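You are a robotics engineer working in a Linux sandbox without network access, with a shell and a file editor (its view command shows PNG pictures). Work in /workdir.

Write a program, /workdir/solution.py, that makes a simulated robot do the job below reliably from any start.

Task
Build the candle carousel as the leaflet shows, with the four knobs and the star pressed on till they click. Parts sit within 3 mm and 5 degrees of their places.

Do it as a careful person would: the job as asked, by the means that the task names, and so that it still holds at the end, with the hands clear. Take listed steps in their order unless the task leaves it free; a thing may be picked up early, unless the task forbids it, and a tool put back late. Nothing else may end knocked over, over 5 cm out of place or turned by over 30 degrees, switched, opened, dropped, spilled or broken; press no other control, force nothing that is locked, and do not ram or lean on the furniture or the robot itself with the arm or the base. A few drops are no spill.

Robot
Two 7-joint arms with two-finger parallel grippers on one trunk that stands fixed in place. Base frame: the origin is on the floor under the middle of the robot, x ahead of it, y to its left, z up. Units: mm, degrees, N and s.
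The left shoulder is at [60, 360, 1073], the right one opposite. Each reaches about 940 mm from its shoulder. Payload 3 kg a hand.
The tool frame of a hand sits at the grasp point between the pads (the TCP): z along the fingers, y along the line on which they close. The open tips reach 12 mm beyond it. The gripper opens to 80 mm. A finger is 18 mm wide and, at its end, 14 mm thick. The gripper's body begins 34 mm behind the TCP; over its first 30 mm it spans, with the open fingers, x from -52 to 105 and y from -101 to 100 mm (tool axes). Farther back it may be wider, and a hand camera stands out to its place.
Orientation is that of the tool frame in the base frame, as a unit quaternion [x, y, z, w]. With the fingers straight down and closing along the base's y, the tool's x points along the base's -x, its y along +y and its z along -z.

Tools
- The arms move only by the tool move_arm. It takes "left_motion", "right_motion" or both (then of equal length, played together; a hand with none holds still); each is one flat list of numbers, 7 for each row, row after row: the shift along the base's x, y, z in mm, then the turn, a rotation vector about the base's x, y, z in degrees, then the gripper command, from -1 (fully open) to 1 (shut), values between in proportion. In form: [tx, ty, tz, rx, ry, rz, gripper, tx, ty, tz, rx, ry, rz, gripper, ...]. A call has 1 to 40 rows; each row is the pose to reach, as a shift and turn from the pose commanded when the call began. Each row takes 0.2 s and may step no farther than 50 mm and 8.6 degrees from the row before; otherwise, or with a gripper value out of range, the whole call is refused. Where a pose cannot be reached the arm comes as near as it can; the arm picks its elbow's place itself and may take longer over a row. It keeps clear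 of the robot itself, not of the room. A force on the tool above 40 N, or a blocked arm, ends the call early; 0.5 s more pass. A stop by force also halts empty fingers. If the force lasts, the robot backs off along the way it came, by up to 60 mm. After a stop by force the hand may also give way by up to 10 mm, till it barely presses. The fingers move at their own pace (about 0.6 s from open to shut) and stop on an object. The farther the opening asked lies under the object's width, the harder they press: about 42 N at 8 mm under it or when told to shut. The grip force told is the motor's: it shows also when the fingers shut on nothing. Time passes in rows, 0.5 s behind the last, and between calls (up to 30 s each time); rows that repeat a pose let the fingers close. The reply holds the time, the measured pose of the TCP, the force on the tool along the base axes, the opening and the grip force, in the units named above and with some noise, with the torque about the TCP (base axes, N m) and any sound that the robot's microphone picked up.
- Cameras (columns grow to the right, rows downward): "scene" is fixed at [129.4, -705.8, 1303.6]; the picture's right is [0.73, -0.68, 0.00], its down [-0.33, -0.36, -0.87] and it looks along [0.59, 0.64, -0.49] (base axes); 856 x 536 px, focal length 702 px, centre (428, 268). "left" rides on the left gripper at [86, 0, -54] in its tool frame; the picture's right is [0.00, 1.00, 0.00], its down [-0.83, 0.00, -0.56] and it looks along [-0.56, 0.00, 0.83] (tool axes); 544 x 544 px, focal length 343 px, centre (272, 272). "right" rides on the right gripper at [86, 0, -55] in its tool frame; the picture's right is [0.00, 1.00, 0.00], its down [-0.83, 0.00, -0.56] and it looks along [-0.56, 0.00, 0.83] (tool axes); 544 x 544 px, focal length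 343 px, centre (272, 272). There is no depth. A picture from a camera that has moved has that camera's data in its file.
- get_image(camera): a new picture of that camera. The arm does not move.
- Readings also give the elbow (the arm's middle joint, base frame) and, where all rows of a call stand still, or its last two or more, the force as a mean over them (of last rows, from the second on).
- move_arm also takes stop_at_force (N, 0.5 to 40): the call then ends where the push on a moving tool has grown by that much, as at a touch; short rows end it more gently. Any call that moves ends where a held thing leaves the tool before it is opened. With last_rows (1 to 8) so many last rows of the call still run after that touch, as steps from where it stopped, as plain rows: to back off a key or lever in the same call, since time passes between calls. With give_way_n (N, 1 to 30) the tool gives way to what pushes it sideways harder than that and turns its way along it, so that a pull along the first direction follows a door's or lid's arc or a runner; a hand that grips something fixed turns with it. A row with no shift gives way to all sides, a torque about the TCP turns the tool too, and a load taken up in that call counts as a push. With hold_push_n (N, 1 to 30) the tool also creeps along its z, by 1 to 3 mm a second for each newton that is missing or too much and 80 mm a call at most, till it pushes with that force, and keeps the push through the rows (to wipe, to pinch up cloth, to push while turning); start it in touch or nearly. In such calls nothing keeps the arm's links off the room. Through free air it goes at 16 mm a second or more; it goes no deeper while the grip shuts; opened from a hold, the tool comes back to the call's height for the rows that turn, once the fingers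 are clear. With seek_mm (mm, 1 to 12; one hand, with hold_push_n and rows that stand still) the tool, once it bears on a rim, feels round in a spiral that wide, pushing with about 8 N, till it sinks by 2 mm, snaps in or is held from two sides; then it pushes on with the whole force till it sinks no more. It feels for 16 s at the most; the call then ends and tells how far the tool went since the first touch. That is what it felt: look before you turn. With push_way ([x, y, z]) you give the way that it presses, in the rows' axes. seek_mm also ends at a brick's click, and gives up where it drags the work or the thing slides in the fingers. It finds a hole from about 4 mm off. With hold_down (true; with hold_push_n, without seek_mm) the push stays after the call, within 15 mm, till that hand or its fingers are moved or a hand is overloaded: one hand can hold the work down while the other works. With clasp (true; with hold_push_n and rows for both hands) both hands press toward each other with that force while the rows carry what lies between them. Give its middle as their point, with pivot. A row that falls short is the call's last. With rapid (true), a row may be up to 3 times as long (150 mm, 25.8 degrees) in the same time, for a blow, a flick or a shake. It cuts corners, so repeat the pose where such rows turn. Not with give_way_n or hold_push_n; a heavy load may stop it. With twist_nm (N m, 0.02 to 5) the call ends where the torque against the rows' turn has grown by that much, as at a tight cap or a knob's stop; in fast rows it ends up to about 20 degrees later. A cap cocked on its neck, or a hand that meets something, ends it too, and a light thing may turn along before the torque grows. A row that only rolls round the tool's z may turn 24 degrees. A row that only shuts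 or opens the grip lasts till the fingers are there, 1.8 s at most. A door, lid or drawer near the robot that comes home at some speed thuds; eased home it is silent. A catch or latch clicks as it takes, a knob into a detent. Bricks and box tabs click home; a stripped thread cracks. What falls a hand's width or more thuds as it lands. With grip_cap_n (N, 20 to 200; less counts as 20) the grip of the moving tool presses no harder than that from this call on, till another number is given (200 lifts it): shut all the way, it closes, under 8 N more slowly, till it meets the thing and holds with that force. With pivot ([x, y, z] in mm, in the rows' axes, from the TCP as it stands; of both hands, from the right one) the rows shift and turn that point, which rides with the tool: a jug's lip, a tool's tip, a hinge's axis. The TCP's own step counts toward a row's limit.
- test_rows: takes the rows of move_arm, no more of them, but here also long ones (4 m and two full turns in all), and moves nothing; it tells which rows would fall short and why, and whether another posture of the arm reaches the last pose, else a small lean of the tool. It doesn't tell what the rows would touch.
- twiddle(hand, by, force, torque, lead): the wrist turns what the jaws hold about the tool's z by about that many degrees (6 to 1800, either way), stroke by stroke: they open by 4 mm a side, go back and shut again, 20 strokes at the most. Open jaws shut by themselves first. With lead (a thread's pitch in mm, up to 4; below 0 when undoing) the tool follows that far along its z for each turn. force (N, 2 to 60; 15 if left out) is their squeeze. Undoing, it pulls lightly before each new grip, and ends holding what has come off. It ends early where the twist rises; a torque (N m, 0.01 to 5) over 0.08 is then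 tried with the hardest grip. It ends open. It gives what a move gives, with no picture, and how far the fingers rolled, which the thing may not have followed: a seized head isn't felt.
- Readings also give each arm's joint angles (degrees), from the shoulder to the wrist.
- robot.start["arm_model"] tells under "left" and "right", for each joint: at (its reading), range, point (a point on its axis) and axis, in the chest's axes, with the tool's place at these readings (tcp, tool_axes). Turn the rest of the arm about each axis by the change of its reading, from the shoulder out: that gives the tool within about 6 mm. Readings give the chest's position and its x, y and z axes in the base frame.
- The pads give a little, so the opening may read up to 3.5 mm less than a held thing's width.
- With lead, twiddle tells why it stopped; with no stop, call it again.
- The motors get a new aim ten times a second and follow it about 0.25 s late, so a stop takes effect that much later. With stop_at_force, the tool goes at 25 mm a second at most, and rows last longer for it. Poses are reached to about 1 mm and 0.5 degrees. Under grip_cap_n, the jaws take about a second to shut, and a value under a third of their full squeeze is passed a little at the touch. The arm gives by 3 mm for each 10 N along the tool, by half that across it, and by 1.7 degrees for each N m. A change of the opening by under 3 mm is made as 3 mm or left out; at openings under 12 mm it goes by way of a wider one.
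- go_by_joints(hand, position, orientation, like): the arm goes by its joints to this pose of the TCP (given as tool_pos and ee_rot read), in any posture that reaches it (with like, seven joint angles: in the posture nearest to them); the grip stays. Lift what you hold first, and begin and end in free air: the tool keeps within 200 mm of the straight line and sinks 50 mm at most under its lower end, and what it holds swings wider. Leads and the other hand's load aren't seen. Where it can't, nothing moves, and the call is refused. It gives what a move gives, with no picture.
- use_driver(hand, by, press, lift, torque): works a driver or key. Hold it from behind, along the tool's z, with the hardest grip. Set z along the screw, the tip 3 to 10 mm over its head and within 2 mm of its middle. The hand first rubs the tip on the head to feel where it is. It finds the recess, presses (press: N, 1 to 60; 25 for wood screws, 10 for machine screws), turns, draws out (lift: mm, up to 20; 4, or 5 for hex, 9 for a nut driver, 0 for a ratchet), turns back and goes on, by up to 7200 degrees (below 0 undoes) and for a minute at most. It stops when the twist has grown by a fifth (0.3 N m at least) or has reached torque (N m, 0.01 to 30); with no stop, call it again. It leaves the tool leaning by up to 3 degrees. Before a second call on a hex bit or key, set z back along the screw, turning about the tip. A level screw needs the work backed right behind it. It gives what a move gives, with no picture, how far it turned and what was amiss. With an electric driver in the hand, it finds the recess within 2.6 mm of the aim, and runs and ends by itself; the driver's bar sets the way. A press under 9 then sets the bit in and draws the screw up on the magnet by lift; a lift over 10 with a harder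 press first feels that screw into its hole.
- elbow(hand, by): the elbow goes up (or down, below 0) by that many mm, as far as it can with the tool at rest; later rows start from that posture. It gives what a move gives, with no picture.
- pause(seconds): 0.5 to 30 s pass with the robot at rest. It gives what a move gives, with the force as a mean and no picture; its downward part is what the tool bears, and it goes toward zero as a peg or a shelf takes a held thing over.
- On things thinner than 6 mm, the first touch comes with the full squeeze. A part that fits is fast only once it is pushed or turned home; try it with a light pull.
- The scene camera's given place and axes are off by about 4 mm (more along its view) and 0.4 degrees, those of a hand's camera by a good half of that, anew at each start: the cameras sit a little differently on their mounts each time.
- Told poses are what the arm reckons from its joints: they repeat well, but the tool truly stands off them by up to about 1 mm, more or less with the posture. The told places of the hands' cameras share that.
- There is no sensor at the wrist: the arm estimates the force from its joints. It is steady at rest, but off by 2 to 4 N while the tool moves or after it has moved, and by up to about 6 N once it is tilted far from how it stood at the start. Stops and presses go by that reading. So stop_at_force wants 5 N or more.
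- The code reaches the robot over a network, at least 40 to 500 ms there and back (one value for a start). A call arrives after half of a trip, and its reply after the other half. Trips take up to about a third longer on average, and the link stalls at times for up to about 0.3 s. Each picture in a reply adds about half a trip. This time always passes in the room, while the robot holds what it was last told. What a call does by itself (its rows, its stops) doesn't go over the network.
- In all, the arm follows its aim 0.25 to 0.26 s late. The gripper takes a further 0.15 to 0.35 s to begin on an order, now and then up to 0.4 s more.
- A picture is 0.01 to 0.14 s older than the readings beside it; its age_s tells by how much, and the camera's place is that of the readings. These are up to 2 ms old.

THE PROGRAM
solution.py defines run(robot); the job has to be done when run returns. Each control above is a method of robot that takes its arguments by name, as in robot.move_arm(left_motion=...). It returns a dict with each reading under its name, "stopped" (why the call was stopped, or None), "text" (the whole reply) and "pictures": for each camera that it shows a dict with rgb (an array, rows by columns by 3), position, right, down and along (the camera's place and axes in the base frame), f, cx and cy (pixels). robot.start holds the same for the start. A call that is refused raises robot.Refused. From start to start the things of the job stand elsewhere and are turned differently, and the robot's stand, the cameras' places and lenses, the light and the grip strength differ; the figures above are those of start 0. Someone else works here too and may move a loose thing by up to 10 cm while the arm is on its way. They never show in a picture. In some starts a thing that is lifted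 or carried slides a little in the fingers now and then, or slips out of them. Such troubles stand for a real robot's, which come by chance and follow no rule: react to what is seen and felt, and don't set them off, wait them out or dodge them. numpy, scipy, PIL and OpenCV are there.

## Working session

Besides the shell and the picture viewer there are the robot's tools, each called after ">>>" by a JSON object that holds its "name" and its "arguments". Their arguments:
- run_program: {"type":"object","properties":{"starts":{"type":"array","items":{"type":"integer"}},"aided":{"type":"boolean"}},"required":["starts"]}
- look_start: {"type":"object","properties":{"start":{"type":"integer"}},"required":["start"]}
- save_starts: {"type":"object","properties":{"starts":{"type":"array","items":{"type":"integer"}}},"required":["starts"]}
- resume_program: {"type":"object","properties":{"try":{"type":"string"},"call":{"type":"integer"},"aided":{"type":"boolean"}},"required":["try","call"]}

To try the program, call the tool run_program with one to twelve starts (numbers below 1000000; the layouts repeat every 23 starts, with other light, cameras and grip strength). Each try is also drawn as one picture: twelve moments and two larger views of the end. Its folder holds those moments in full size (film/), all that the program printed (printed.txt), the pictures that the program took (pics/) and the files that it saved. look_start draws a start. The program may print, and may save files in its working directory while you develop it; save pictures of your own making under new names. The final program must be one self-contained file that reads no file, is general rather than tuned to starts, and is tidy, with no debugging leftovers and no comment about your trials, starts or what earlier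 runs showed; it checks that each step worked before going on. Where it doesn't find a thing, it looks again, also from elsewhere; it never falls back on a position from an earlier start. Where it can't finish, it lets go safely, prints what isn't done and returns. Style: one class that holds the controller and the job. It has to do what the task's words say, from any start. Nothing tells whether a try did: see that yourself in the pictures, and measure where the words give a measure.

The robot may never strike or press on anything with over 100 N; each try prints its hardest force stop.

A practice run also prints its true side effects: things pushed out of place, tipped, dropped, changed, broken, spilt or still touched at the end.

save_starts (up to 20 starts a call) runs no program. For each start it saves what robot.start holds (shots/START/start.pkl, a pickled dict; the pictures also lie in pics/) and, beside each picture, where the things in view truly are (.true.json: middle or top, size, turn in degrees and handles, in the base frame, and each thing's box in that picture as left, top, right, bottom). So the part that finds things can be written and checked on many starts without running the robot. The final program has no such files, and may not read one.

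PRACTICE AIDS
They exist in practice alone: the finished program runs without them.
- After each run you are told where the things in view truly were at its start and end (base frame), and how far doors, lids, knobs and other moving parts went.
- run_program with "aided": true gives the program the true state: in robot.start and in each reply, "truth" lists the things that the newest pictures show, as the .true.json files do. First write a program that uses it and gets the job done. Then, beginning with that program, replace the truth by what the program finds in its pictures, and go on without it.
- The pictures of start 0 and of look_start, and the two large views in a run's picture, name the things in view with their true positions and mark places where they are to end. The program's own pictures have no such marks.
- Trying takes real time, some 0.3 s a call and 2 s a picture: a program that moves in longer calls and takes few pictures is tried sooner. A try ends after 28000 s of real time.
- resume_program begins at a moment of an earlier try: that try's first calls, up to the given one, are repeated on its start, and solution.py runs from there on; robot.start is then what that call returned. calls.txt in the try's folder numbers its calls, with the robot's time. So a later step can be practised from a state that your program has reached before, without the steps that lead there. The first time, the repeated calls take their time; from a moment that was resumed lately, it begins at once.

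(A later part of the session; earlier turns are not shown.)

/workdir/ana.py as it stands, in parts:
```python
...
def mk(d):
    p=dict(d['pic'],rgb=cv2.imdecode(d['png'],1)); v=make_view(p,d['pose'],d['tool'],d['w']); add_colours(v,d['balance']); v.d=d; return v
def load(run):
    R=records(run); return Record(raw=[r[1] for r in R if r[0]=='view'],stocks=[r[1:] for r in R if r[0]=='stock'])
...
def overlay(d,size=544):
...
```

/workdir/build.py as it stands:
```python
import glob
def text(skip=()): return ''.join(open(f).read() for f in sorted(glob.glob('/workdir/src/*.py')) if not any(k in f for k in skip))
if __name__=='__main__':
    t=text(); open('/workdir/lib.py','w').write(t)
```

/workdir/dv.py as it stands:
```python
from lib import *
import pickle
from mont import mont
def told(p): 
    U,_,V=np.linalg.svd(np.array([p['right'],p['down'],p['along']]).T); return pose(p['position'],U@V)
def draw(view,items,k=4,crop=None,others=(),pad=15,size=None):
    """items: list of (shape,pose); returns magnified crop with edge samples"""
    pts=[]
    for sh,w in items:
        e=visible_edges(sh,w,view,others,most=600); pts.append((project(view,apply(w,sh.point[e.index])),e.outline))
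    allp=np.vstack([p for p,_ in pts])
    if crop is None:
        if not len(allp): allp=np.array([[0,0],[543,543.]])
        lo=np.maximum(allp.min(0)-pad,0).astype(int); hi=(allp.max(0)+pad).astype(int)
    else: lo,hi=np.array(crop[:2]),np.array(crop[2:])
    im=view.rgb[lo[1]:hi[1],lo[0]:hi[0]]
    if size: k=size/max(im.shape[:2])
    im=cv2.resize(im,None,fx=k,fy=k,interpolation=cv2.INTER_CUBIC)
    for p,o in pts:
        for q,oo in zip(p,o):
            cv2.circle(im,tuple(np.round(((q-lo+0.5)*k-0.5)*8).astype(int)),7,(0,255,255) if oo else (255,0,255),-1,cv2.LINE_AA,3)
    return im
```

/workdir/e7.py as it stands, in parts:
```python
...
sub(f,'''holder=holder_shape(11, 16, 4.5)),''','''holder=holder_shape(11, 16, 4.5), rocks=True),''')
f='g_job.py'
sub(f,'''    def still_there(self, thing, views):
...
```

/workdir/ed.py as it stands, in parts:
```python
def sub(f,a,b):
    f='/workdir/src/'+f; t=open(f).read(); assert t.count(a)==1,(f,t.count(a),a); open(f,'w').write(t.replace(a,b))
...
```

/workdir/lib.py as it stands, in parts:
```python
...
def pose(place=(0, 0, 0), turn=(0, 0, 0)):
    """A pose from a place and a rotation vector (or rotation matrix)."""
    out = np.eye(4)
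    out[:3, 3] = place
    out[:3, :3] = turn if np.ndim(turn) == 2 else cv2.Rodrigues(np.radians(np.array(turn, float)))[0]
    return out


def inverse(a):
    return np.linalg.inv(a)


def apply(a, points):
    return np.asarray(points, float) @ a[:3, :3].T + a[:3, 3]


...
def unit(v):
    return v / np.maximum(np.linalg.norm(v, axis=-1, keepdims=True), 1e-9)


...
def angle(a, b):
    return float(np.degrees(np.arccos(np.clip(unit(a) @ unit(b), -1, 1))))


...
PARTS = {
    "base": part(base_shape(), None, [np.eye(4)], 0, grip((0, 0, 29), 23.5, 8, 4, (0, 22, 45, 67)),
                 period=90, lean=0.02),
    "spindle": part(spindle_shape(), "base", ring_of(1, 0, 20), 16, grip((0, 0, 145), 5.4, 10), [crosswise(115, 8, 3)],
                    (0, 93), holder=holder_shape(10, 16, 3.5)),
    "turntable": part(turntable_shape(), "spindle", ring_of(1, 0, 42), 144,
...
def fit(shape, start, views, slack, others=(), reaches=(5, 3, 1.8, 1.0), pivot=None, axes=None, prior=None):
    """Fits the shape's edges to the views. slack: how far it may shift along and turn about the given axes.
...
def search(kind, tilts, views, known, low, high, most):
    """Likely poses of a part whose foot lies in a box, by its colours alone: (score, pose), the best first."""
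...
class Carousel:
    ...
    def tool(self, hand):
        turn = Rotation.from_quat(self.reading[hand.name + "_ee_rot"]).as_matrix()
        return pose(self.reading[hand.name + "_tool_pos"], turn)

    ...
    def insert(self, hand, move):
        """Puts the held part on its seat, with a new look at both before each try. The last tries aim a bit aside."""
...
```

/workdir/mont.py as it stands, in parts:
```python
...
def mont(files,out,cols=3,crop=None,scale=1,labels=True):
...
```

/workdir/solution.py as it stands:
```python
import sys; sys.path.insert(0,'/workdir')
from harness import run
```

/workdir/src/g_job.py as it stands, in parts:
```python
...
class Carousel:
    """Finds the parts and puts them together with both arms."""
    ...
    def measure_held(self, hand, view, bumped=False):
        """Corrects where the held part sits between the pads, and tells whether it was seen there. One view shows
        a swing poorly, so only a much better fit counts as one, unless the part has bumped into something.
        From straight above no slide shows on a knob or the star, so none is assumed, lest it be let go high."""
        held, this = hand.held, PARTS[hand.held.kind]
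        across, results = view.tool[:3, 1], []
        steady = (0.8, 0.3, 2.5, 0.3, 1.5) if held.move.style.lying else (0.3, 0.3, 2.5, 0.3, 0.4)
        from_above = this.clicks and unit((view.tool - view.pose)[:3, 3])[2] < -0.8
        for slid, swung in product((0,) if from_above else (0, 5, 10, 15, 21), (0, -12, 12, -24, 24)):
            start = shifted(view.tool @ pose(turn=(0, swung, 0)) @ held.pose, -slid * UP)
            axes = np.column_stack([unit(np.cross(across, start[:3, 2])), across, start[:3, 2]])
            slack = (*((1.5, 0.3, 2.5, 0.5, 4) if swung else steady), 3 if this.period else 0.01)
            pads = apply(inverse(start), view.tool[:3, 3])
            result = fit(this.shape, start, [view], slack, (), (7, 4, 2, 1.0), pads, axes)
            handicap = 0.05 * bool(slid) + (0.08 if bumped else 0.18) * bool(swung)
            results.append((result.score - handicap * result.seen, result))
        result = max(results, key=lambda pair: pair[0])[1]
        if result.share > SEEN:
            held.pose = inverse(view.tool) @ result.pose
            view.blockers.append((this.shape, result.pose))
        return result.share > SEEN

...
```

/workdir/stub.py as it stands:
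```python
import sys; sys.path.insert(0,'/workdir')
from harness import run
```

```bash
cd /workdir; cat src/f_room.py
```

```text
# ---------------------------------------------------------------- the table as a map of heights

MAP_LOW, MAP_STEP, MAP_SIZE = np.array([400.0, -780.0]), 1.5, np.array([500, 1100])


def cells(points):
    """Row and column in the map."""
    index = np.clip(np.round((points[..., :2] - MAP_LOW) / MAP_STEP).astype(np.int32), 0, MAP_SIZE - 1)
    return index[..., 1], index[..., 0]


def disc(radius):
    return cv2.getStructuringElement(cv2.MORPH_ELLIPSE, (2 * int(radius / MAP_STEP) + 1,) * 2)


def depth_in(mask):
    return np.minimum(cv2.distanceTransform(mask.astype(np.uint8), cv2.DIST_L2, 5), 200) * MAP_STEP


def place_of(rows, columns):
    return MAP_LOW + MAP_STEP * np.stack([columns, rows], -1)


def level(where, yaw=0.0):
    """A pose stood flat on the table, and turned by yaw."""
    return standing((*where[:2, 3], TABLE), heading(where[:3, 0]) + yaw)


def read_table(views, before):
    """The heights of mats, risers and leaflet, where mats and table lie bare, and the area of the table.
    The leaflet is read only once, before parts that are put up in front of it can hide it."""
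    def layer(colour, height, least=0.5):
        volume = colour_volume(views, (), colour, (*MAP_LOW, height), (*MAP_SIZE, 1), MAP_STEP)
        return (volume[0] > least).astype(np.uint8)

    def large(mask, area=15000):
        outlines = cv2.findContours(mask, cv2.RETR_EXTERNAL, cv2.CHAIN_APPROX_SIMPLE)[0]
        return [outline for outline in outlines if cv2.contourArea(outline) * MAP_STEP ** 2 > area]

    blue = cv2.morphologyEx(layer("blue", TABLE + MAT), cv2.MORPH_OPEN, disc(4))
    wood = cv2.morphologyEx(layer("table", TABLE, 0.4), cv2.MORPH_OPEN, disc(6))
    mats, table = np.zeros_like(blue), np.zeros_like(blue)
    for outline in large(cv2.morphologyEx(blue, cv2.MORPH_CLOSE, disc(16))):
        cv2.fillConvexPoly(mats, np.round(cv2.boxPoints(cv2.minAreaRect(outline))).astype(np.int32), 1)
    for outline in large(cv2.morphologyEx(wood | mats, cv2.MORPH_CLOSE, disc(8))):
        cv2.fillConvexPoly(table, cv2.convexHull(outline), 1)
    risers = cv2.morphologyEx(layer("table", TABLE + 2 * MAT) * (depth_in(mats) > 6), cv2.MORPH_OPEN, disc(3))
    risers = cv2.drawContours(np.zeros_like(mats), large(risers, 480), -1, 1, cv2.FILLED)
    floor = TABLE + MAT * (mats + cv2.dilate(risers, disc(2)))

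    white = cv2.morphologyEx(layer("white", TABLE + 2), cv2.MORPH_OPEN, disc(4))
    white[:, :cells(np.array([860.0, 0.0]))[1]] = 0
    behind = np.cumsum(np.maximum.accumulate(cv2.dilate(white, np.ones((21, 3), np.uint8)), axis=1), axis=1)
    leaflet = TABLE + np.minimum(2.2 * MAP_STEP * behind, 210)
    leaflet = leaflet if before.leaflet is None else before.leaflet
    return Record(floor=np.maximum(floor, leaflet).astype(np.float32), leaflet=leaflet, table=table > 0,
                  bare=np.where(mats, blue, wood * (depth_in(1 - mats) > 4)) > 0)


def height_map(floor, placed):
    """The floor with (shape, pose) pairs on it. What overhangs counts as solid down to the floor."""
    top = floor.copy()
    for shape, where in placed:
        points = apply(where, np.vstack([shape.skin, shape.point]))
        np.maximum.at(top, cells(points), points[:, 2].astype(np.float32))
    return cv2.morphologyEx(top, cv2.MORPH_CLOSE, np.ones((7, 7), np.uint8))


def free_spots(bare, top, radius, start, near):
    """Places on bare mat or table with room for a part, spread out round its start and round another point.
    Each has a price: a short way and ground to spare are better."""
    depth, spots = depth_in(bare), []
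    rows, columns = np.nonzero(depth > radius + 12)
    places = np.column_stack([place_of(rows, columns), top[rows, columns]])
    for aim in [start] * 4 + [near] * 18:
        if len(places):
            spots.append(places[np.linalg.norm(places[:, :2] - aim, axis=1).argmin()])
            places = places[np.linalg.norm(places - spots[-1], axis=1) > 45]
    return [(spot, length(spot[:2] - start) / 250 + max(40 - depth[cells(spot)], 0) / 15) for spot in spots]


# ---------------------------------------------------------------- room and reach for the hand

def frustum(near, far, step):
    """Points on a block between two rectangles (x from, x to, y from, y to, z), without its far face."""
    near, far, points = np.array(near, float), np.array(far, float), []
    for share in np.linspace(0, 1, int(abs(far[4] - near[4]) / step) + 2):
        x0, x1, y0, y1, z = near + share * (far - near)
        xs, ys = (np.linspace(a, b, int((b - a) / step) + 2) for a, b in ((x0, x1), (y0, y1)))
        points += [(x, y, z) for x in xs for y in ys if not share or x in (xs[0], xs[-1]) or y in (ys[0], ys[-1])]
    return np.array(points)


@lru_cache(None)
def hand_points(opening):
    """Points on the fingers, the gripper's body, its camera and the wrist, in the tool frame."""
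    finger = np.vstack([frustum((-10, 10, 0, 14, 12), (-10, 10, 0, 15, -7), 4),
                        frustum((-10, 10, 7, 15, -7), (-11, 11, 7, 27, -33), 5)]) + (0, opening / 2, 0)
    wrist = [(*radius * toward(a)[:2], z) for z, radius in zip(range(-100, -260, -14), [46] * 4 + [60] * 8)
             for a in range(0, 360, 12)]
    return np.vstack([finger, finger * (1, -1, 1), wrist,
                      frustum((-22, 22, -101, 101, -33), (-33, 33, -103, 103, -100), 7),
                      frustum((-53, -22, -16, 16, -45), (-53, -22, -16, 16, -90), 6),
                      frustum((70, 90, -22, 22, -43), (70, 106, -22, 22, -58), 6),
                      frustum((26, 106, -22, 22, -58), (26, 100, -22, 22, -90), 7)]).astype(np.float32)


def spread(tools, points):
    """The points at each of many poses."""
    tools = np.asarray(tools, np.float32)
    return points.astype(np.float32) @ tools[:, :3, :3].transpose(0, 2, 1) + tools[:, None, :3, 3]


def arm_points(shoulder, tools):
    """For each tool pose, points on the underside of the wrist's housing and the forearm, with the elbow up."""
    z = tools[:, :3, 2]
    bend = tools[:, :3, 3] - 207 * z
    back = unit(unit(shoulder - bend) + 0.45 * UP)
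    across = unit(np.cross(z, back))
    centres = [bend + 88 * np.cross(across, z) + aside * across + behind * back
               for aside, behind in ((-70, 0), (0, 0), (70, 0), (0, 110), (70, 110), (0, 220))]
    bowl = [radius * toward(azimuth) - depth * UP for radius, depth, step in ((0, 66, 360), (28, 58, 45), (55, 38, 24))
            for azimuth in range(0, 360, step)]
    return (np.stack(centres, 1)[:, :, None] + bowl).reshape(len(tools), -1, 3)


def room_over(top, shunned=()):
    """A height map with, for levels 3 mm apart, the sideways gap (in quarter mm) to whatever stands higher.
    shunned: tool poses that should not be used again if there are others."""
    gaps = [cv2.convertScaleAbs(depth_in(top <= TABLE + 1 + 3 * k), alpha=4) for k in range(75)]
    return Record(top=top, gaps=np.array(gaps), shunned=shunned)


def side_room(room, world):
    """For each set of points, the gap between them and whatever stands higher than they do."""
    rows, columns = cells(world)
    above = (world[..., 2] - room.top[rows, columns]).min(1) > 0.6
    levels = np.clip(np.ceil((world[..., 2] - TABLE - 1) / 3).astype(np.int32), 0, len(room.gaps) - 1)
    return above * (room.gaps[levels, rows, columns].min(1) / 4 - 1)


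def hand_turn(azimuth, tilt):
    """The fingers point along the azimuth, tilted from straight down; above 0 the camera is underneath."""
    return pose(turn=(0, 0, azimuth)) @ pose(turn=(0, -tilt, 0)) @ DOWN


def wrist_of(shoulder, tools):
    """For tool poses: how far the wrist is from the shoulder, and how far the hand is twisted outward."""
    x, z, place = tools[..., :3, 0], tools[..., :3, 2], tools[..., :3, 3] - shoulder
    flange = place - 207 * z
    stretch = np.linalg.norm(flange - 88 * unit(flange - (flange * z).sum(-1, keepdims=True) * z), axis=-1)
    level = x + x[..., 2:] / (1.001 - z[..., 2:]) * (z - UP)
    twist = np.degrees(np.arctan2(-level[..., 1], -level[..., 0]) - np.arctan2(flange[..., 1], flange[..., 0]))
    return stretch, wrap(-np.sign(shoulder[1]) * twist - 45) + 45


def strain(shoulder, tools):
    """How awkward tool poses are for an arm and its camera: 0 at ease, infinite out of reach."""
    stretch, twist = wrist_of(shoulder, tools)
    outward = (tools[..., :2, 2] * unit(tools[..., :2, 3] - shoulder[:2])).sum(-1)
    cost = (np.maximum(stretch - 675, 0) / 20) ** 2 + (np.maximum(abs(twist - 20) - 30, 0) / 110) ** 2
    cost += 4 * (1 + tools[..., 2, 2]) + 2 * (tools[..., 2, 0] < -0.6)
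    in_reach = (stretch < 712) & (abs(twist - 45) < 150) & (outward < 0.68) & (tools[..., 2, 2] < -0.15)
    return np.where(in_reach, cost, np.inf)


def tightness(gap):
    return np.where(gap > 1.5, (np.maximum(11 - gap, 0) / 5) ** 2, np.inf)


def effort(shoulders, room, tools, opening):
    """For each arm and tool pose, how awkward and how tight it is."""
    cost = np.array([strain(shoulder, tools) for shoulder in shoulders])
    gap = np.where(np.isfinite(cost).any(0), np.inf, 0)
    for points in (hand_points(opening)[::9], hand_points(opening)):
        live = gap > 1.5
        if live.any():
            gap[live] = side_room(room, spread(tools[live], points))
    cost += tightness(gap)
    for shoulder, arm_cost in zip(shoulders, cost):
        live = np.isfinite(arm_cost)
        if live.any():
            arm_cost[live] += tightness(side_room(room, arm_points(shoulder, tools[live])) / 3 - 3)
    for tool in room.shunned:
        cost += 1.5 * (np.linalg.norm((tools - tool) * (100, 100, 100, 2), axis=(1, 2)) < 45)
        cost += 0.6 * (np.linalg.norm((tools - tool)[:, :2, 3], axis=1) < 6)
    return cost


def between(a, b, step, turn_step=7.5):
    """Poses on the straight way from a to b, without a."""
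    turn = turn_of(b[:3, :3] @ a[:3, :3].T)
    count = int(max(length(b[:3, 3] - a[:3, 3]) / step, length(turn) / turn_step)) + 1
    return [pose(a[:3, 3] + share * (b[:3, 3] - a[:3, 3]), pose(turn=share * turn)[:3, :3] @ a[:3, :3])
            for share in np.arange(1, count + 1) / count]


def swept(shoulder, a, b):
    """Poses from a to b that twist the hand the way round that the wrist allows."""
    leans = [swing(-UP, end[:3, 2]) for end in (a, b)]
    first, last = (heading(-(pose(turn=-lean) @ end)[:3, 0]) for lean, end in zip(leans, (a, b)))
    twist = -np.sign(shoulder[1]) * (wrist_of(shoulder, b)[1] - wrist_of(shoulder, a)[1])
    twist += wrap(last - first - twist)
    count = int(max(length(b[:3, 3] - a[:3, 3]) / 30, (abs(twist) + length(leans[1] - leans[0])) / 7.5)) + 1
    return [pose(a[:3, 3] + share * (b[:3, 3] - a[:3, 3]), leans[0] + share * (leans[1] - leans[0]))
            @ hand_turn(first + share * twist, 0) for share in np.linspace(0, 1, count + 1)]


def lifts(shoulder, top, tools, points, margin=14.0):
    """How far each tool pose has to rise for the points and the arm to pass over everything."""
    world = np.concatenate([spread(tools, points), arm_points(shoulder, tools)], axis=1)
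    return np.maximum((cv2.dilate(top, disc(margin + 4))[cells(world)] - world[..., 2]).max(1) + margin, 0)


def route(shoulder, top, a, b, points):
    """A way from a that first rises, then sinks, and passes over everything. It ends over b if b is not clear."""
    tools = np.array(swept(shoulder, a, b))
    need = lifts(shoulder, top, tools, points) + tools[:, 2, 3]
    end = pose((*b[:2, 3], need[-1]), b[:3, :3])
    need = ndimage.maximum_filter1d(need, 3)
    tools[:, 2, 3] = np.minimum(np.maximum.accumulate(need), np.maximum.accumulate(need[::-1])[::-1])
    stops = [a, tools[0], *tools, tools[-1], end]
    return [tool for here, there in zip(stops, stops[1:]) for tool in between(here, there, 36, 7.6)]


def outlooks(shoulder, top, point):
    """Two poses from which an arm's camera sees a point well from different sides, and their cost."""
    tools = np.array([pose(point) @ hand_turn(azimuth, tilt) @ pose((0, 0, -65))
                      for azimuth, tilt in product(range(0, 360, 15), (-20, 0, 12, 24, 36))])
    rise = lifts(shoulder, top, tools, hand_points(80))
    tools[:, 2, 3] += rise
    eyes = unit((tools @ CAMERA)[:, :3, 3] - point)
    sight = point + eyes[:, None] * np.arange(30, 150, 4.0)[:, None]
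    blocked = (cv2.dilate(top, disc(7))[cells(sight)] > sight[..., 2]).any(1)
    cost = strain(shoulder, tools) + rise / 25 + 5 * blocked
    pairs = cost[:, None] + cost + np.where(eyes @ eyes.T < 0.8, 0, 20)
    return Record(cost=pairs.min(), tools=tools[list(np.unravel_index(pairs.argmin(), pairs.shape))])


# ---------------------------------------------------------------- choosing grasps

@lru_cache(None)
def turns_about(count):
    return np.array([standing((0, 0, 0), 360 * k / count) for k in range(count)])


def roll_of(kind, where):
    """How far a lying part is rolled about its own axis; 0 if it is round."""
    return 90 - heading(where[2]) if PARTS[kind].period else 0


def grasp_styles(kind, where):
    """The ways to hold a part as it rests: the tool in the part's frame, and the turns of the part that suit it too."""
    this, tipped, rolled, styles = PARTS[kind], angle(where[:3, 2], UP), roll_of(kind, where), []
    lying = tipped > 45 and bool(this.lying) and not 50 < rolled % 180 < 130
    for hold in this.lying if lying else [this.upright]:
        frame = standing(hold.at, -rolled) @ pose(turn=(-tipped, 0, 0)) if lying else pose(hold.at)
        deepest = apply(where, hold.at)[2] - apply(where, this.shape.skin)[:, 2].min() - 1.3 if lying else np.inf
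        for azimuth, tilt, dip, aside in product(hold.azimuths, hold.tilts, hold.dips, hold.asides):
            turn = hand_turn(azimuth, tilt)
            grasp = frame @ shifted(turn, (aside, 0, 12 * abs(turn[2, 2]) + 10 * abs(turn[2, 0]) - min(dip, deepest)))
            for gap in (8.0, 4.5):
                opening = int(hold.width + 2 * gap)
                if distance(this.shape, apply(grasp, hand_points(opening))).min() > 0.7:
                    styles.append(Record(grasp=grasp, width=hold.width, opening=opening, turns=turns_about(hold.turns),
                                         lying=lying, spare=max(min(dip, deepest) - hold.dips[-1], 3),
                                         cost=hold.price + (gap < 8) + 0.3 * (hold.dips[0] - dip + abs(aside))))
    return styles


def pick_costs(style, starts, shoulders, room):
    """The cost of a grasp for each arm, each start and each turn of the part."""
    tools = (np.array(starts)[:, None] @ style.turns).reshape(-1, 4, 4) @ style.grasp
    return style.cost + effort(shoulders, room, tools, style.opening).reshape(len(shoulders), len(starts), -1)


def access(kind, starts, shoulders, room):
    """For each of some starts that rest alike, the cost of the easiest grasp."""
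    costs = [pick_costs(style, starts, shoulders, room).min((0, 2)) for style in grasp_styles(kind, starts[0])]
    return np.min(costs, axis=0)


def best_moves(kind, starts, goals, shoulders, room):
    """For each of some starts that rest alike, the cheapest move to one of the goals, each a (pose, price, seat).
    A star that lies flat is held too weakly to be carried over the carousel, so it is stood up first."""
    best = [Record(cost=np.inf) for _ in starts]
    if not (starts and goals):
        return best
    ends, prices = np.array([goal[0] for goal in goals]), np.array([goal[1] for goal in goals])
    for style in grasp_styles(kind, starts[0]):
        picks = pick_costs(style, starts, shoulders, room)
        if not np.isfinite(picks).any():
            continue
        puts = effort(shoulders, room, ends @ style.grasp, style.opening) + prices
        if kind == "star" and style.lying:
            puts[:, [seat is not None for _, _, seat in goals]] = np.inf
        for arm, i in np.ndindex(picks.shape[:2]):
            cost = picks[arm, i].min() + puts[arm].min()
            if cost < best[i].cost:
                start, (goal, _, seat) = starts[i] @ style.turns[picks[arm, i].argmin()], goals[puts[arm].argmin()]
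                best[i] = Record(cost=cost, arm=arm, style=style, start=start, goal=goal, seat=seat)
    return best


def set_downs(kind, rests, onward, leans, turns):
    """Goals for setting a part down on its way, from (pose, price) pairs and the onward move from each.
    It may be let go leaning a little."""
    shape = PARTS[kind].shape
    return [(shifted(rest @ turn @ resting(shape, lean), drop * UP), price + move.cost + 3 + lean / 10 + drop / 2, None)
            for (rest, price), move in zip(rests, onward) if move.cost < np.inf
            for turn, lean, drop in product(turns_about(turns), leans, (0, 3.5, 7) if kind == "knob" else (0, 3.5))]


def cheapest(options):
    return min(options, key=lambda option: option.cost)


def plan(kind, start, goals, spots, shoulders, room, later=None):
    """The next move for a part: to one of the goals, or else to a spot from which it gets there more easily.
    later: the room that there will be when its turn comes, if that is not now."""
    def best(ends):
        return best_moves(kind, [start], ends, shoulders, room)[0]

    def by_way_of(rests, leans, turns):
        onward = best_moves(kind, [rest for rest, _ in rests], goals, shoulders, later or room)
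        return set_downs(kind, rests, onward, leans, turns)

    this, move, stands = PARTS[kind], best([] if later else goals), []
    if move.cost > 7 and this.topples is not None:
        stands = by_way_of([(standing(spot), price) for spot, price in spots], {0, this.topples / 2, this.topples}, 24)
        move = cheapest([move, best(stands)])
    if move.cost > 10 and this.lying:
        goals, flat = goals + stands[::5], resting(this.shape, this.tilts[len(this.tilts) // 2], roll_of(kind, start))
        rests = [(standing(spot, yaw) @ flat, price) for spot, price in spots[::3] for yaw in range(0, 360, 30)]
        move = cheapest([move, best(by_way_of(rests, {0}, 1))])
    return move


def tools_behind(skin, way):
    """Tool poses with the shut fingers just behind a part that is to be pushed one way, and the price of each."""
    skin = skin[abs((skin - skin.mean(0)) @ np.cross(way, UP)) < 22]
    low, high, tools, prices = skin[:, 2].min(), skin[:, 2].max(), [], []
    for azimuth, tilt in product(range(0, 360, 30), (0, -32, 32)):
        turn = hand_turn(azimuth, tilt)
        tips = apply(turn, fingers(0).skin)
        for height in np.arange(low + 2.5, high - 3, 2.0):
            lift = (height - tips[:, 2].min()) * UP
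            face, foot = skin[skin[:, 2] > height + 1], tips[tips[:, 2] + lift[2] < high + 1]
            place = (face.mean(0) - foot.mean(0)) * (1, 1, 0)
            place += way * ((face @ way).min() - ((foot + place) @ way).max() - 4)
            tools += [shifted(turn, place + lift + aside * np.cross(way, UP)) for aside in (0, -6, 6)]
            prices += [(height - low) / 5 + aside for aside in (0, 1.5, 1.5)]
    return np.array(tools), np.array(prices)


def plan_shove(kind, start, table, shoulders, room):
    """A push with the shut fingers that gets a part out of a corner: the arm, the first tool pose and the shift."""
    skin, options = apply(start, PARTS[kind].shape.skin), [Record(cost=np.inf)]
    inland, in_open = depth_in(table), np.minimum(depth_in(room.top < TABLE + 50), 120)
    shifts = [far * toward(azimuth) for azimuth, far in product(range(0, 360, 20), (22, 40))]
    for shift, onward in zip(shifts, access(kind, [shifted(start, 0.75 * shift) for shift in shifts], shoulders, room)):
        path = skin + shift * np.linspace(0, 1, 9)[:, None, None] + 2 * UP
        blocked, end = (room.top[cells(path)] > path[..., 2]).mean(1), cells(path[-1])
        if blocked.max() > blocked[0] + 0.01 or blocked[-1] > 0.01 or inland[end].min() < 20:
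            continue
        tools, prices = tools_behind(skin, unit(shift))
        gain = min(side_room(room, path[-1:])[0], 30) / 6 + in_open[end].min() / 10 + length(shift) / 20
        cost = np.max([effort(shoulders, room, pose(share * shift) @ tools, 0) for share in (0, 0.5, 1)], axis=0)
        cost += prices + min(onward, 20) - gain
        arm, best = np.unravel_index(cost.argmin(), cost.shape)
        options.append(Record(cost=cost.min(), arm=arm, tool=tools[best], shift=shift))
    return cheapest(options)
```

```bash
cd /workdir; grep -l "insert: RuntimeError('the [a-z]* has turned in the hand" runs/*/log.txt | while read f; do echo $f $(grep -c "insert: RuntimeError('the [a-z]* has turned in the hand" $f); done; cat ana.py; grep -n "TONES" -A16 src/c_parts.py | head -60
```

```text
runs/021_start37/log.txt 1
runs/055_start134/log.txt 1
runs/060_start157/log.txt 2
import os
os.environ['OMP_NUM_THREADS']='1'; os.environ['OPENBLAS_NUM_THREADS']='1'
from dv import *
import lib, time, sys, glob
from harness import ps as _ps
def ps(p): return _ps(lib,p)
NAMES={'carousel base':'base','steel spindle':'spindle','white turntable':'turntable','fir tree':'tree','turned pillar':'pillar','red cross brace':'brace','little red candle':'candle','fan wheel':'fan','pillar knob':'knob'}
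def records(run):
    f=open(f'/workdir/runs/{run}/views.pkl','rb'); out=[]
    while True:
        try: out.append(pickle.load(f))
        except Exception: return out
def mk(d):
    p=dict(d['pic'],rgb=cv2.imdecode(d['png'],1)); v=make_view(p,d['pose'],d['tool'],d['w']); add_colours(v,d['balance']); v.d=d; return v
def load(run):
    R=records(run); return Record(raw=[r[1] for r in R if r[0]=='view'],stocks=[r[1:] for r in R if r[0]=='stock'])
def offline(things,ground):
    c=Carousel.__new__(Carousel); c.shoulders=[np.array([60,360,1073.]),np.array([60,-360,1073.])]
    c.things=[Record(kind=k,pose=p.copy(),seat=s) for k,p,s in things]; c.ground=ground; c.doubted=[]; c.tried=[]; c.misses=0
    c.holders=[(PARTS[t.kind].holder,pose(t.pose[:3,3])) for t in c.things if PARTS[t.kind].holder and t.seat is None]
    return c
def showmap(top,extra=None):
    im=cv2.applyColorMap((np.clip((top-735)/200,0,1)**.5*255).astype(np.uint8),cv2.COLORMAP_TURBO)
    if extra is not None: im[~extra]//=2
    return im[120:1000,50:480].transpose(1,0,2)[::-1,::-1,::-1].copy()
def overlay(d,size=544):
    v=mk(d); items=[(PARTS[k].shape,p) for k,p,s in d['things']]
    if d['held']: items.append((PARTS[d['held'][0]].shape,d['tool']@d['held'][1]))
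    im=v.rgb.copy()
    for i,(sh,w) in enumerate(items):
        e=visible_edges(sh,w,v,items[:i]+items[i+1:],most=300)
        for q in project(v,apply(w,sh.point[e.index])): im[int(round(q[1])),int(round(q[0]))]=(0,255,255)
    return im
8:TONES = {
9-    "any": ((0, 0, 0), (99, 99, 99)),
10-    "red": ((1.00, -0.80, 4.0), (0.60, 0.52, 9.0)),
11-    "green": ((-0.03, 0.72, 4.0), (0.32, 0.45, 9.0)),
12-    "white": ((0.06, 0.06, 5.3), (0.22, 0.16, 0.7)),
13-    "steel": ((0.10, 0.06, 4.5), (0.32, 0.20, 9.0)),
14-    "dark": ((0.07, 0.05, 3.5), (0.40, 0.30, 1.1)),
15-    "wood": ((0.56, 0.21, 4.5), (0.15, 0.14, 9.0)),
16-    "brass": ((1.55, 0.73, 4.5), (0.88, 0.45, 9.0)),
17-    "brown": ((0.55, -0.05, 4.0), (0.28, 0.15, 9.0)),
18-    "blue": ((-0.34, 0.08, 4.0), (0.20, 0.18, 9.0)),
19-    "table": ((0.76, 0.25, 4.5), (0.20, 0.15, 9.0)),
20-}
21:COLOURS = list(TONES)
22-
23-PILLAR_RING, CANDLE_RING, PEG_RING = 70.7, 82.0, 33.2
24-
25-
26-def base_shape():
27-    disc = lathe([(0, 0), (101, 0), (101, 16), (99, 18), (0, 18)], "brown")
28-    bush = [(0, 18), (11.75, 18), (11.75, 36), (4.8, 36), (3.3, 34.5), (3.3, 19), (0, 19)]
29-    socket = [(0, 18), (12, 18), (12, 33.5), (5.8, 33.5), (4.3, 32), (4.3, 18.5), (0, 18.5)]
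30-    cup = [(0, 18), (16, 18), (16, 20), (10.3, 20), (10.3, 34.5), (8.3, 34.5), (7.3, 33.5), (7.3, 20), (0, 20)]
31-    return make_shape(disc, lathe(bush, "brass"),
32-                      *[lathe(socket, "red", PILLAR_RING * toward(45 + 90 * k)) for k in range(4)],
33-                      *[lathe(cup, "brass", CANDLE_RING * toward(90 * k)) for k in range(4)])
34-
35-
36-def spindle_shape():
37-    shaft = [(0, 0), (2, 0), (3, 1), (3, 16), (4, 16), (4, 131), (2.7, 132), (2.7, 164.5), (1.5, 166), (0, 166)]
```

```bash
cd /workdir; cat > /tmp/low.py <<'EOF'
import glob,re,collections
rows=[]
for f in sorted(glob.glob('/workdir/runs/0[3-6]*_start*/log.txt')):
    view=None; kind=None
    for l in open(f):
        m=re.search(r'view (\d+) ',l)
        if m: view=int(m.group(1))
        m=re.search(r'> pick (\w+)\(',l)
        if m: kind=m.group(1)
        m=re.search(r'fit measure_held ([\d.]+)/(\d+)',l)
        if m: rows.append((float(m.group(1)),kind,f.split('/')[-2],view,m.group(2)))
rows.sort()
print(len(rows))
for r in rows[:30]: print(r)
EOF
python /tmp/low.py; ls runs/055_start134/views.pkl runs/060_start157/views.pkl; grep -n "turned in the hand" -B6 runs/055_start134/log.txt | head -12 | cut -c1-200
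```

```text
792
(0.0, 'brace', '037_start65', 93, '0')
(0.0, 'brace', '037_start66', 106, '0')
(0.0, 'brace', '044_start65', 3, '0')
(0.0, 'brace', '047_start42', 93, '0')
(0.0, 'brace', '055_start134', 111, '0')
(0.16, 'knob', '060_start157', 170, '281')
(0.18, 'knob', '060_start157', 151, '339')
(0.2, 'knob', '055_start134', 137, '337')
(0.28, 'star', '055_start94', 153, '520')
(0.29, 'pillar', '037_start65', 302, '1459')
(0.3, 'star', '055_start95', 135, '497')
(0.31, 'star', '037_start64', 129, '484')
(0.31, 'star', '060_start132', 146, '466')
(0.31, 'star', '060_start144', 143, '488')
(0.32, 'star', '036_start56', 133, '457')
(0.32, 'star', '036_start63', 127, '507')
(0.32, 'star', '055_start104', 162, '497')
(0.32, 'star', '060_start149', 173, '511')
(0.32, 'star', '060_start157', 207, '463')
(0.33, 'star', '037_start66', 163, '469')
(0.35, 'star', '034_start36', 7, '484')
(0.35, 'star', '036_start50', 123, '465')
(0.35, 'star', '036_start58', 195, '490')
(0.35, 'star', '037_start47', 155, '475')
(0.35, 'star', '037_start61', 127, '485')
(0.35, 'star', '047_start74', 148, '493')
(0.35, 'star', '047_start80', 129, '465')
(0.35, 'star', '055_start106', 151, '500')
(0.35, 'star', '055_start98', 143, '484')
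(0.35, 'star', '060_start130', 142, '498')
runs/055_start134/views.pkl
runs/060_start157/views.pkl
1177-  #462 1242s r n1 d(0.0 0.0 0.0){'hand': 'right', 'by': 300} -> [583.1, 66.6, 928.1] F[-0.5, 3.3, 0.9] w18.2 j[4, 35, 26, 111, 96, 56, -146]  {'right hand out of reach, approached as far as the a
1178-  #463 1243s r n1 d(-0.4 -0.3 -1.1){'stop_at_force': 7.0} -> [582.1, 65.8, 926.5] F[-0.8, 3.1, 1.5] w18.2 j[3, 35, 26, 112, 97, 56, -147]  
1179-    view 137 (581.9 65.4 925.9 | t100.0 az91 yaw-89.6)
1180-   > measure_held right .  [1600]
1181-     fit measure_held 0.20/337 (581.8 72.1 915.2 | t3.4 az-89 yaw-179.5) d[ 0.  -0.7 -1. ]
1182-   < measure_held False
1183:!! insert: RuntimeError('the knob has turned in the hand')
1184:!! seat_part: RuntimeError('the knob has turned in the hand')
1185:!! advance: RuntimeError('the knob has turned in the hand')
```

```bash
cd /workdir; cat > /tmp/cl.py <<'EOF'
import sys; sys.path.insert(0,'/workdir')
from ana import *
cases=[('060_start157',[151,170,207]),('055_start134',[137]),('055_start94',[153]),('055_start95',[135]),('060_start132',[146]),('060_start144',[143])]
ims=[]
for run,idx in cases:
    D=load(run)
    for i in idx:
        d=D.raw[i]; v=mk(d); kind,hp=d['held']; this=PARTS[kind]; out=[]
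        for colour in (True,False):
            if not colour: v.colours=None
            row=[]
            for swung in (0,30,60,-30,-60):
                start=v.tool@pose(turn=(0,swung,0))@hp; across=v.tool[:3,1]
                axes=np.column_stack([unit(np.cross(across,start[:3,2])),across,start[:3,2]])
                r=fit(this.shape,start,[v],(0.8,0.3,2.5,0.3,1.5,3 if this.period else 0.01),(),(7,4,2,1.0),apply(inverse(start),v.tool[:3,3]),axes)
                row.append('%.2f'%r.share)
            out.append(' '.join(row))
        print(run,i,kind,' | '.join(out))
        im=overlay(d); ims.append(cv2.resize(im[300:500,172:372],(400,400),interpolation=cv2.INTER_CUBIC))
mont(ims,'v/m.png',4,scale=0.8)
EOF
python /tmp/cl.py
```

```text
060_start157 151 knob 0.17 0.15 0.11 0.15 0.02 | 0.67 0.48 0.37 0.48 0.14
060_start157 170 knob 0.16 0.13 0.11 0.15 0.25 | 0.69 0.51 0.37 0.46 0.78
060_start157 207 star 0.32 0.26 0.06 0.12 0.06 | 0.72 0.50 0.20 0.21 0.15
055_start134 137 knob 0.18 0.15 0.08 0.15 0.03 | 0.70 0.53 0.26 0.44 0.16
055_start94 153 star 0.26 0.18 0.06 0.11 0.04 | 0.64 0.39 0.15 0.18 0.13
055_start95 135 star 0.29 0.26 0.09 0.10 0.05 | 0.67 0.47 0.20 0.22 0.18
060_start132 146 star 0.27 0.22 0.07 0.12 0.07 | 0.79 0.52 0.22 0.26 0.22
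060_start144 143 star 0.31 0.17 0.07 0.12 0.05 | 0.76 0.42 0.19 0.23 0.19
```

View /workdir/v/m.png

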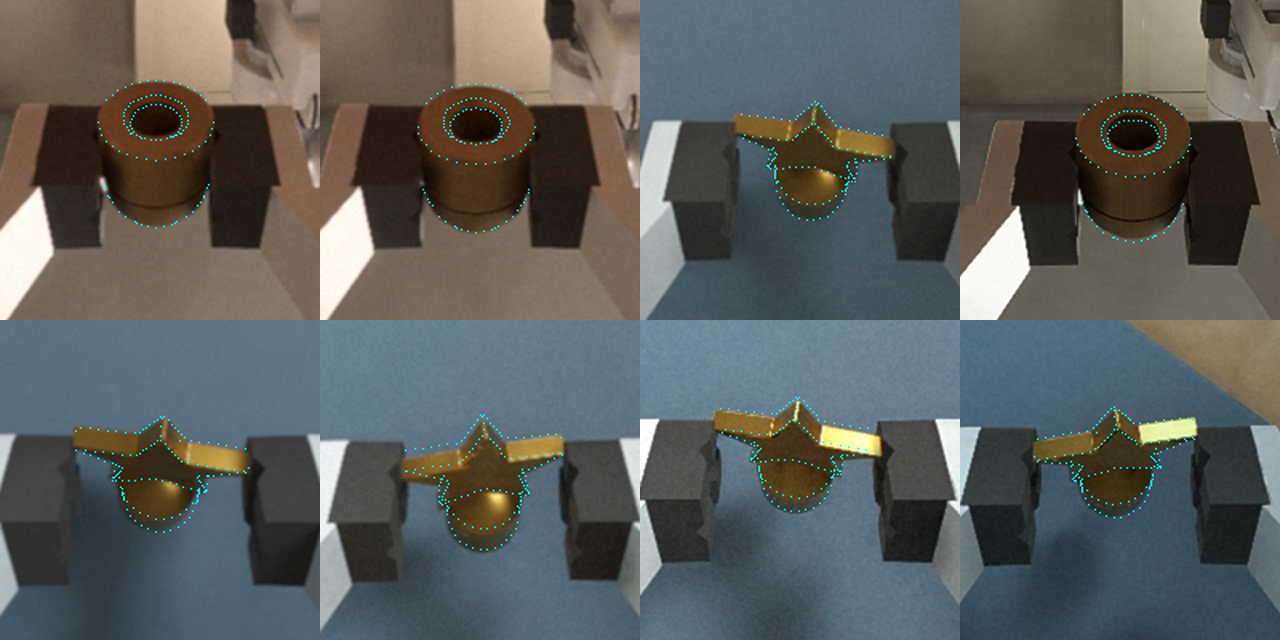

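```bash
cd /workdir; cp -r src src_ctx13; cat > /tmp/e2.py <<'EOF'
import sys; sys.path.insert(0,'/workdir')
from ed import sub
sub('g_job.py', """        From straight above no slide shows on a knob or the star, so none is assumed, lest it be let go high.\"\"\"
        held, this = hand.held, PARTS[hand.held.kind]
        across, results = view.tool[:3, 1], []
""", """        From straight above no slide shows on a knob or the star, so none is assumed, lest it be let go high.
        From below they are in shade, so only their edges count there, not their colour.\"\"\"
        held, this, judged = hand.held, PARTS[hand.held.kind], copy(view)
        across, results = view.tool[:3, 1], []
""")
sub('g_job.py', """        from_above = this.clicks and unit((view.tool - view.pose)[:3, 3])[2] < -0.8
        for slid, swung in product((0,) if from_above else (0, 5, 10, 15, 21), (0, -12, 12, -24, 24)):
""", """        upward = unit((view.tool - view.pose)[:3, 3])[2] * this.clicks
        judged.colours = None if upward > 0.5 else view.colours
        for slid, swung in product((0,) if upward < -0.8 else (0, 5, 10, 15, 21), (0, -12, 12, -24, 24)):
""")
sub('g_job.py', "result = fit(this.shape, start, [view], slack, (), (7, 4, 2, 1.0), pads, axes)", "result = fit(this.shape, start, [judged], slack, (), (7, 4, 2, 1.0), pads, axes)")
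EOF
python /tmp/e2.py; python build.py; ls runs/*/views.pkl | wc -l; cat > /tmp/cl2.py <<'EOF'
import sys; sys.path.insert(0,'/workdir')
from ana import *
for f in sorted(glob.glob('/workdir/runs/0[3-6]*/views.pkl')):
    run=f.split('/')[-2]; D=load(run)
    for i,d in enumerate(D.raw):
        if not d['held'] or not PARTS[d['held'][0]].clicks: continue
        up=unit((d['tool']-d['pose'])[:3,3])[2]
        if up<0.0: continue
        v=mk(d); c=Carousel.__new__(Carousel)
        hand=Record(held=Record(kind=d['held'][0],pose=d['held'][1].copy(),move=Record(style=Record(lying=True))))
        before=v.tool@hand.held.pose; ok=c.measure_held(hand,v); after=v.tool@hand.held.pose
        print(run,i,d['held'][0],'up %.2f'%up,ok,np.round((after-before)[:3,3],1),'%.1f'%angle(before[:3,2],after[:3,2]),flush=True)
EOF
python /tmp/cl2.py
```

```text
47
047_start74 134 knob up 0.34 True [-0.2  0.   0.3] 0.0
047_start80 119 knob up 0.24 True [-0.4 -0.8 -2.2] 0.9
055_start134 137 knob up 0.75 True [0.  1.3 0.2] 3.1
055_start95 125 knob up 0.03 True [0.2 0.  0.5] 1.3
060_start157 151 knob up 0.73 True [-0.1  1.6  0.8] 4.1
060_start157 170 knob up 0.73 True [-0.1  1.9  1.5] 4.0
```

```bash
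cd /workdir; sed -n 80,140p harness.py; ls runs/060_start157/states; echo '["060_start157",472]' > resume.json; cp stub.py solution.py; grep -n "STATE" runs/055_start134/log.txt | tail -12
```

```text
            fits.append((r.score,'     fit %s %.2f/%.0f %s d%s'%(stack[-1],r.share,r.seen,ps(L,r.pose),np.round(r.pose[:3,3]-start[:3,3],1))))
        return r
    L.fit=fit2
    st=C.still_there
    def still(self,thing,views):
        if thing.seat is not None and len(views)==1:
            m=L.apply(thing.pose,L.PARTS[thing.kind].shape.middle); r=L.measure(thing.kind,thing.pose,L.best_views(views,m,4),L.beside(self.placed(thing),m))
            if r.share<0.36 and r.seen>40: log('     review %s %.2f/%d'%(short(thing),r.share,r.seen))
        return st(self,thing,views)
    C.still_there=still
    lg=C.let_go
    def let_go(self,hand):
        held=hand.held; r=lg(self,hand)
        if held.kind=='pillar' and 'seat_part' in stack:
            v=self.look(hand); s=v.tool@held.pose; pads=L.inverse(held.pose)[:3,3]
            f_=fit(L.PARTS['pillar'].shape,L.set_upright(s),[v],(2,2,2,0.01,0.01,0.01),self.placed(),(7,4,2,1))
            log('     RELEASE true overhang %s share %.2f'%(np.round((L.apply(s,pads)-L.apply(f_.pose,pads))[:2],1),f_.share))
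        return r
    C.let_go=let_go
    vo=C.view_of; seen=set()
    def view_of(self,hand,pic):
        v=vo(self,hand,pic)
        if hand.balance:
            pickle.dump(('view',dict(i=count[0],call=spy.n,hand=hand.name,png=cv2.imencode('.png',v.rgb)[1],pic={k:x for k,x in pic.items() if k!='rgb'},pose=v.pose,tool=v.tool,w=self.width(hand),balance=hand.balance,stack=list(stack),truth=spy.truth,
                things=[(t.kind,t.pose,t.seat) for t in self.things],held=hand.held and (hand.held.kind,hand.held.pose))),dump); dump.flush()
            if 'take_stock' not in stack:
                log('    view %d %s'%(count[0],ps(L,v.tool)))
            count[0]+=1
        return v
    C.view_of=view_of
    if robot.start.get('time_s',0)>1:
        run_,call=json.load(open('/workdir/resume.json')); c=C.__new__(C); vars(c).update(pickle.load(gzip.open('/workdir/runs/%s/states/%d.pkl'%(run_,call)))); c.robot=spy; spy.n=call
        c.holders=[(L.PARTS[k].holder,p) for k,p in c.holders]; ts=c.take_stock; first=[1]
        c.take_stock=lambda: first.pop() if first else ts(); c.unchecked=c.unchecked or []; c.snapped=False; c.resumed=True; c.tried=[]; vars(c).setdefault('early_moves',0); c.misses=0; [vars(t).setdefault('home',True) for t in c.things]
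    else: c=C(spy)
    c.log=log
    return L,c
def run(robot):
    L,c=make(robot)
    try:
        if (getattr(c,'resumed',0) or 4600<=number()<4800) and os.path.exists('/workdir/exp.py'):
            g=dict(vars(L),ps=lambda p:ps(L,p),NUMBER=number()); exec(open('/workdir/exp.py').read(),g); g['experiment'](c)
        else: c.build()
    except Exception: c.log(traceback.format_exc()); print(traceback.format_exc()[-90:])
def scout(robot):
    """survey, then close looks at the small parts"""
    L,c=make(robot); c.take_stock()
    for t in c.all_of('knob')+c.all_of('star')+[t for t in c.all_of('tree') if t.pose[2,2]<0.7]:
        try: c.inspect(t)
        except RuntimeError as e: pass
full=run
def run(robot):
    s=int(os.getcwd().split('start')[-1].split('/')[0]) if 'start' in os.getcwd() else 0
    try: (scout if 2300<=s<2323 else full)(robot)
    except Exception: print(traceback.format_exc()[-600:])
118.pkl
138.pkl
157.pkl
176.pkl
198.pkl
221.pkl
245.pkl
268.pkl
296.pkl
320.pkl
343.pkl
357.pkl
377.pkl
402.pkl
421.pkl
440.pkl
472.pkl
529.pkl
588.pkl
59.pkl
604.pkl
631.pkl
650.pkl
667.pkl
78.pkl
98.pkl
819:STATE call 320
881:STATE call 343
910:STATE call 357
960:STATE call 376
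1036:STATE call 406
1100:STATE call 430
1155:STATE call 450
1243:STATE call 501
1273:STATE call 516
1328:STATE call 537
1378:STATE call 556
1410:STATE call 573
```

>>> {"name": "resume_program", "arguments": {"try": "060_start157", "call": 472}}

```text
start 157: the program ran to its end; ended at 1420 s after 84 calls; force stops 0; side effects: none; picture: runs/061_start157/film.png
truly, at the start (base frame, mm): carousel base middle [756.0, 134.0, 758.0], turned -86.0 degrees; steel spindle middle [826.0, 300.0, 833.0], turned -91.0 degrees; white turntable middle [670.0, 481.0, 769.0], turned -32.0 degrees; fir tree middle [835.0, 349.0, 775.0], turned -122.0 degrees; fir tree middle [787.0, 348.0, 775.0], turned 151.0 degrees; fir tree middle [596.0, 242.0, 767.0], turned -54.0 degrees; turned pillar middle [835.0, -60.0, 814.0], turned -90.0 degrees; turned pillar middle [835.0, -115.0, 814.0], turned -90.0 degrees; turned pillar middle [775.0, -60.0, 814.0], turned -90.0 degrees; turned pillar middle [775.0, -115.0, 814.0], turned -90.0 degrees; red cross brace middle [864.0, -276.0, 756.0], turned -73.0 degrees; little red candle middle [680.0, -70.0, 778.0], turned -90.0 degrees; little red candle middle [680.0, -136.0, 778.0], turned -90.0 degrees; little red candle middle [680.0, -202.0, 778.0], turned -90.0 degrees; little red candle middle [680.0, -268.0, 778.0], turned -90.0 degrees; fan wheel middle [851.0, 508.0, 759.0], turned 79.0 degrees
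truly, at the end (base frame, mm): carousel base middle [641.0, 135.0, 758.0], turned -86.0 degrees; steel spindle middle [641.0, 135.0, 843.0], turned -162.0 degrees; white turntable middle [641.0, 135.0, 795.0], turned 33.0 degrees; fir tree middle [658.0, 108.0, 815.0], turned 75.0 degrees; fir tree middle [608.0, 133.0, 815.0], turned 155.0 degrees; fir tree middle [656.0, 165.0, 815.0], turned -67.0 degrees; turned pillar middle [595.0, 81.0, 824.0], turned -70.0 degrees; turned pillar middle [588.0, 181.0, 824.0], turned -83.0 degrees; turned pillar middle [687.0, 188.0, 824.0], turned -128.0 degrees; turned pillar middle [694.0, 89.0, 824.0], turned -40.0 degrees; red cross brace middle [641.0, 135.0, 877.0], turned -40.0 degrees; little red candle middle [722.0, 140.0, 791.0], turned -86.0 degrees; little red candle middle [635.0, 215.0, 791.0], turned -114.0 degrees; little red candle middle [560.0, 129.0, 791.0], turned -69.0 degrees; little red candle middle [647.0, 54.0, 791.0], turned -41.0 degrees; fan wheel middle [641.0, 135.0, 905.0], turned 29.0 degrees
The carousel is built.
```

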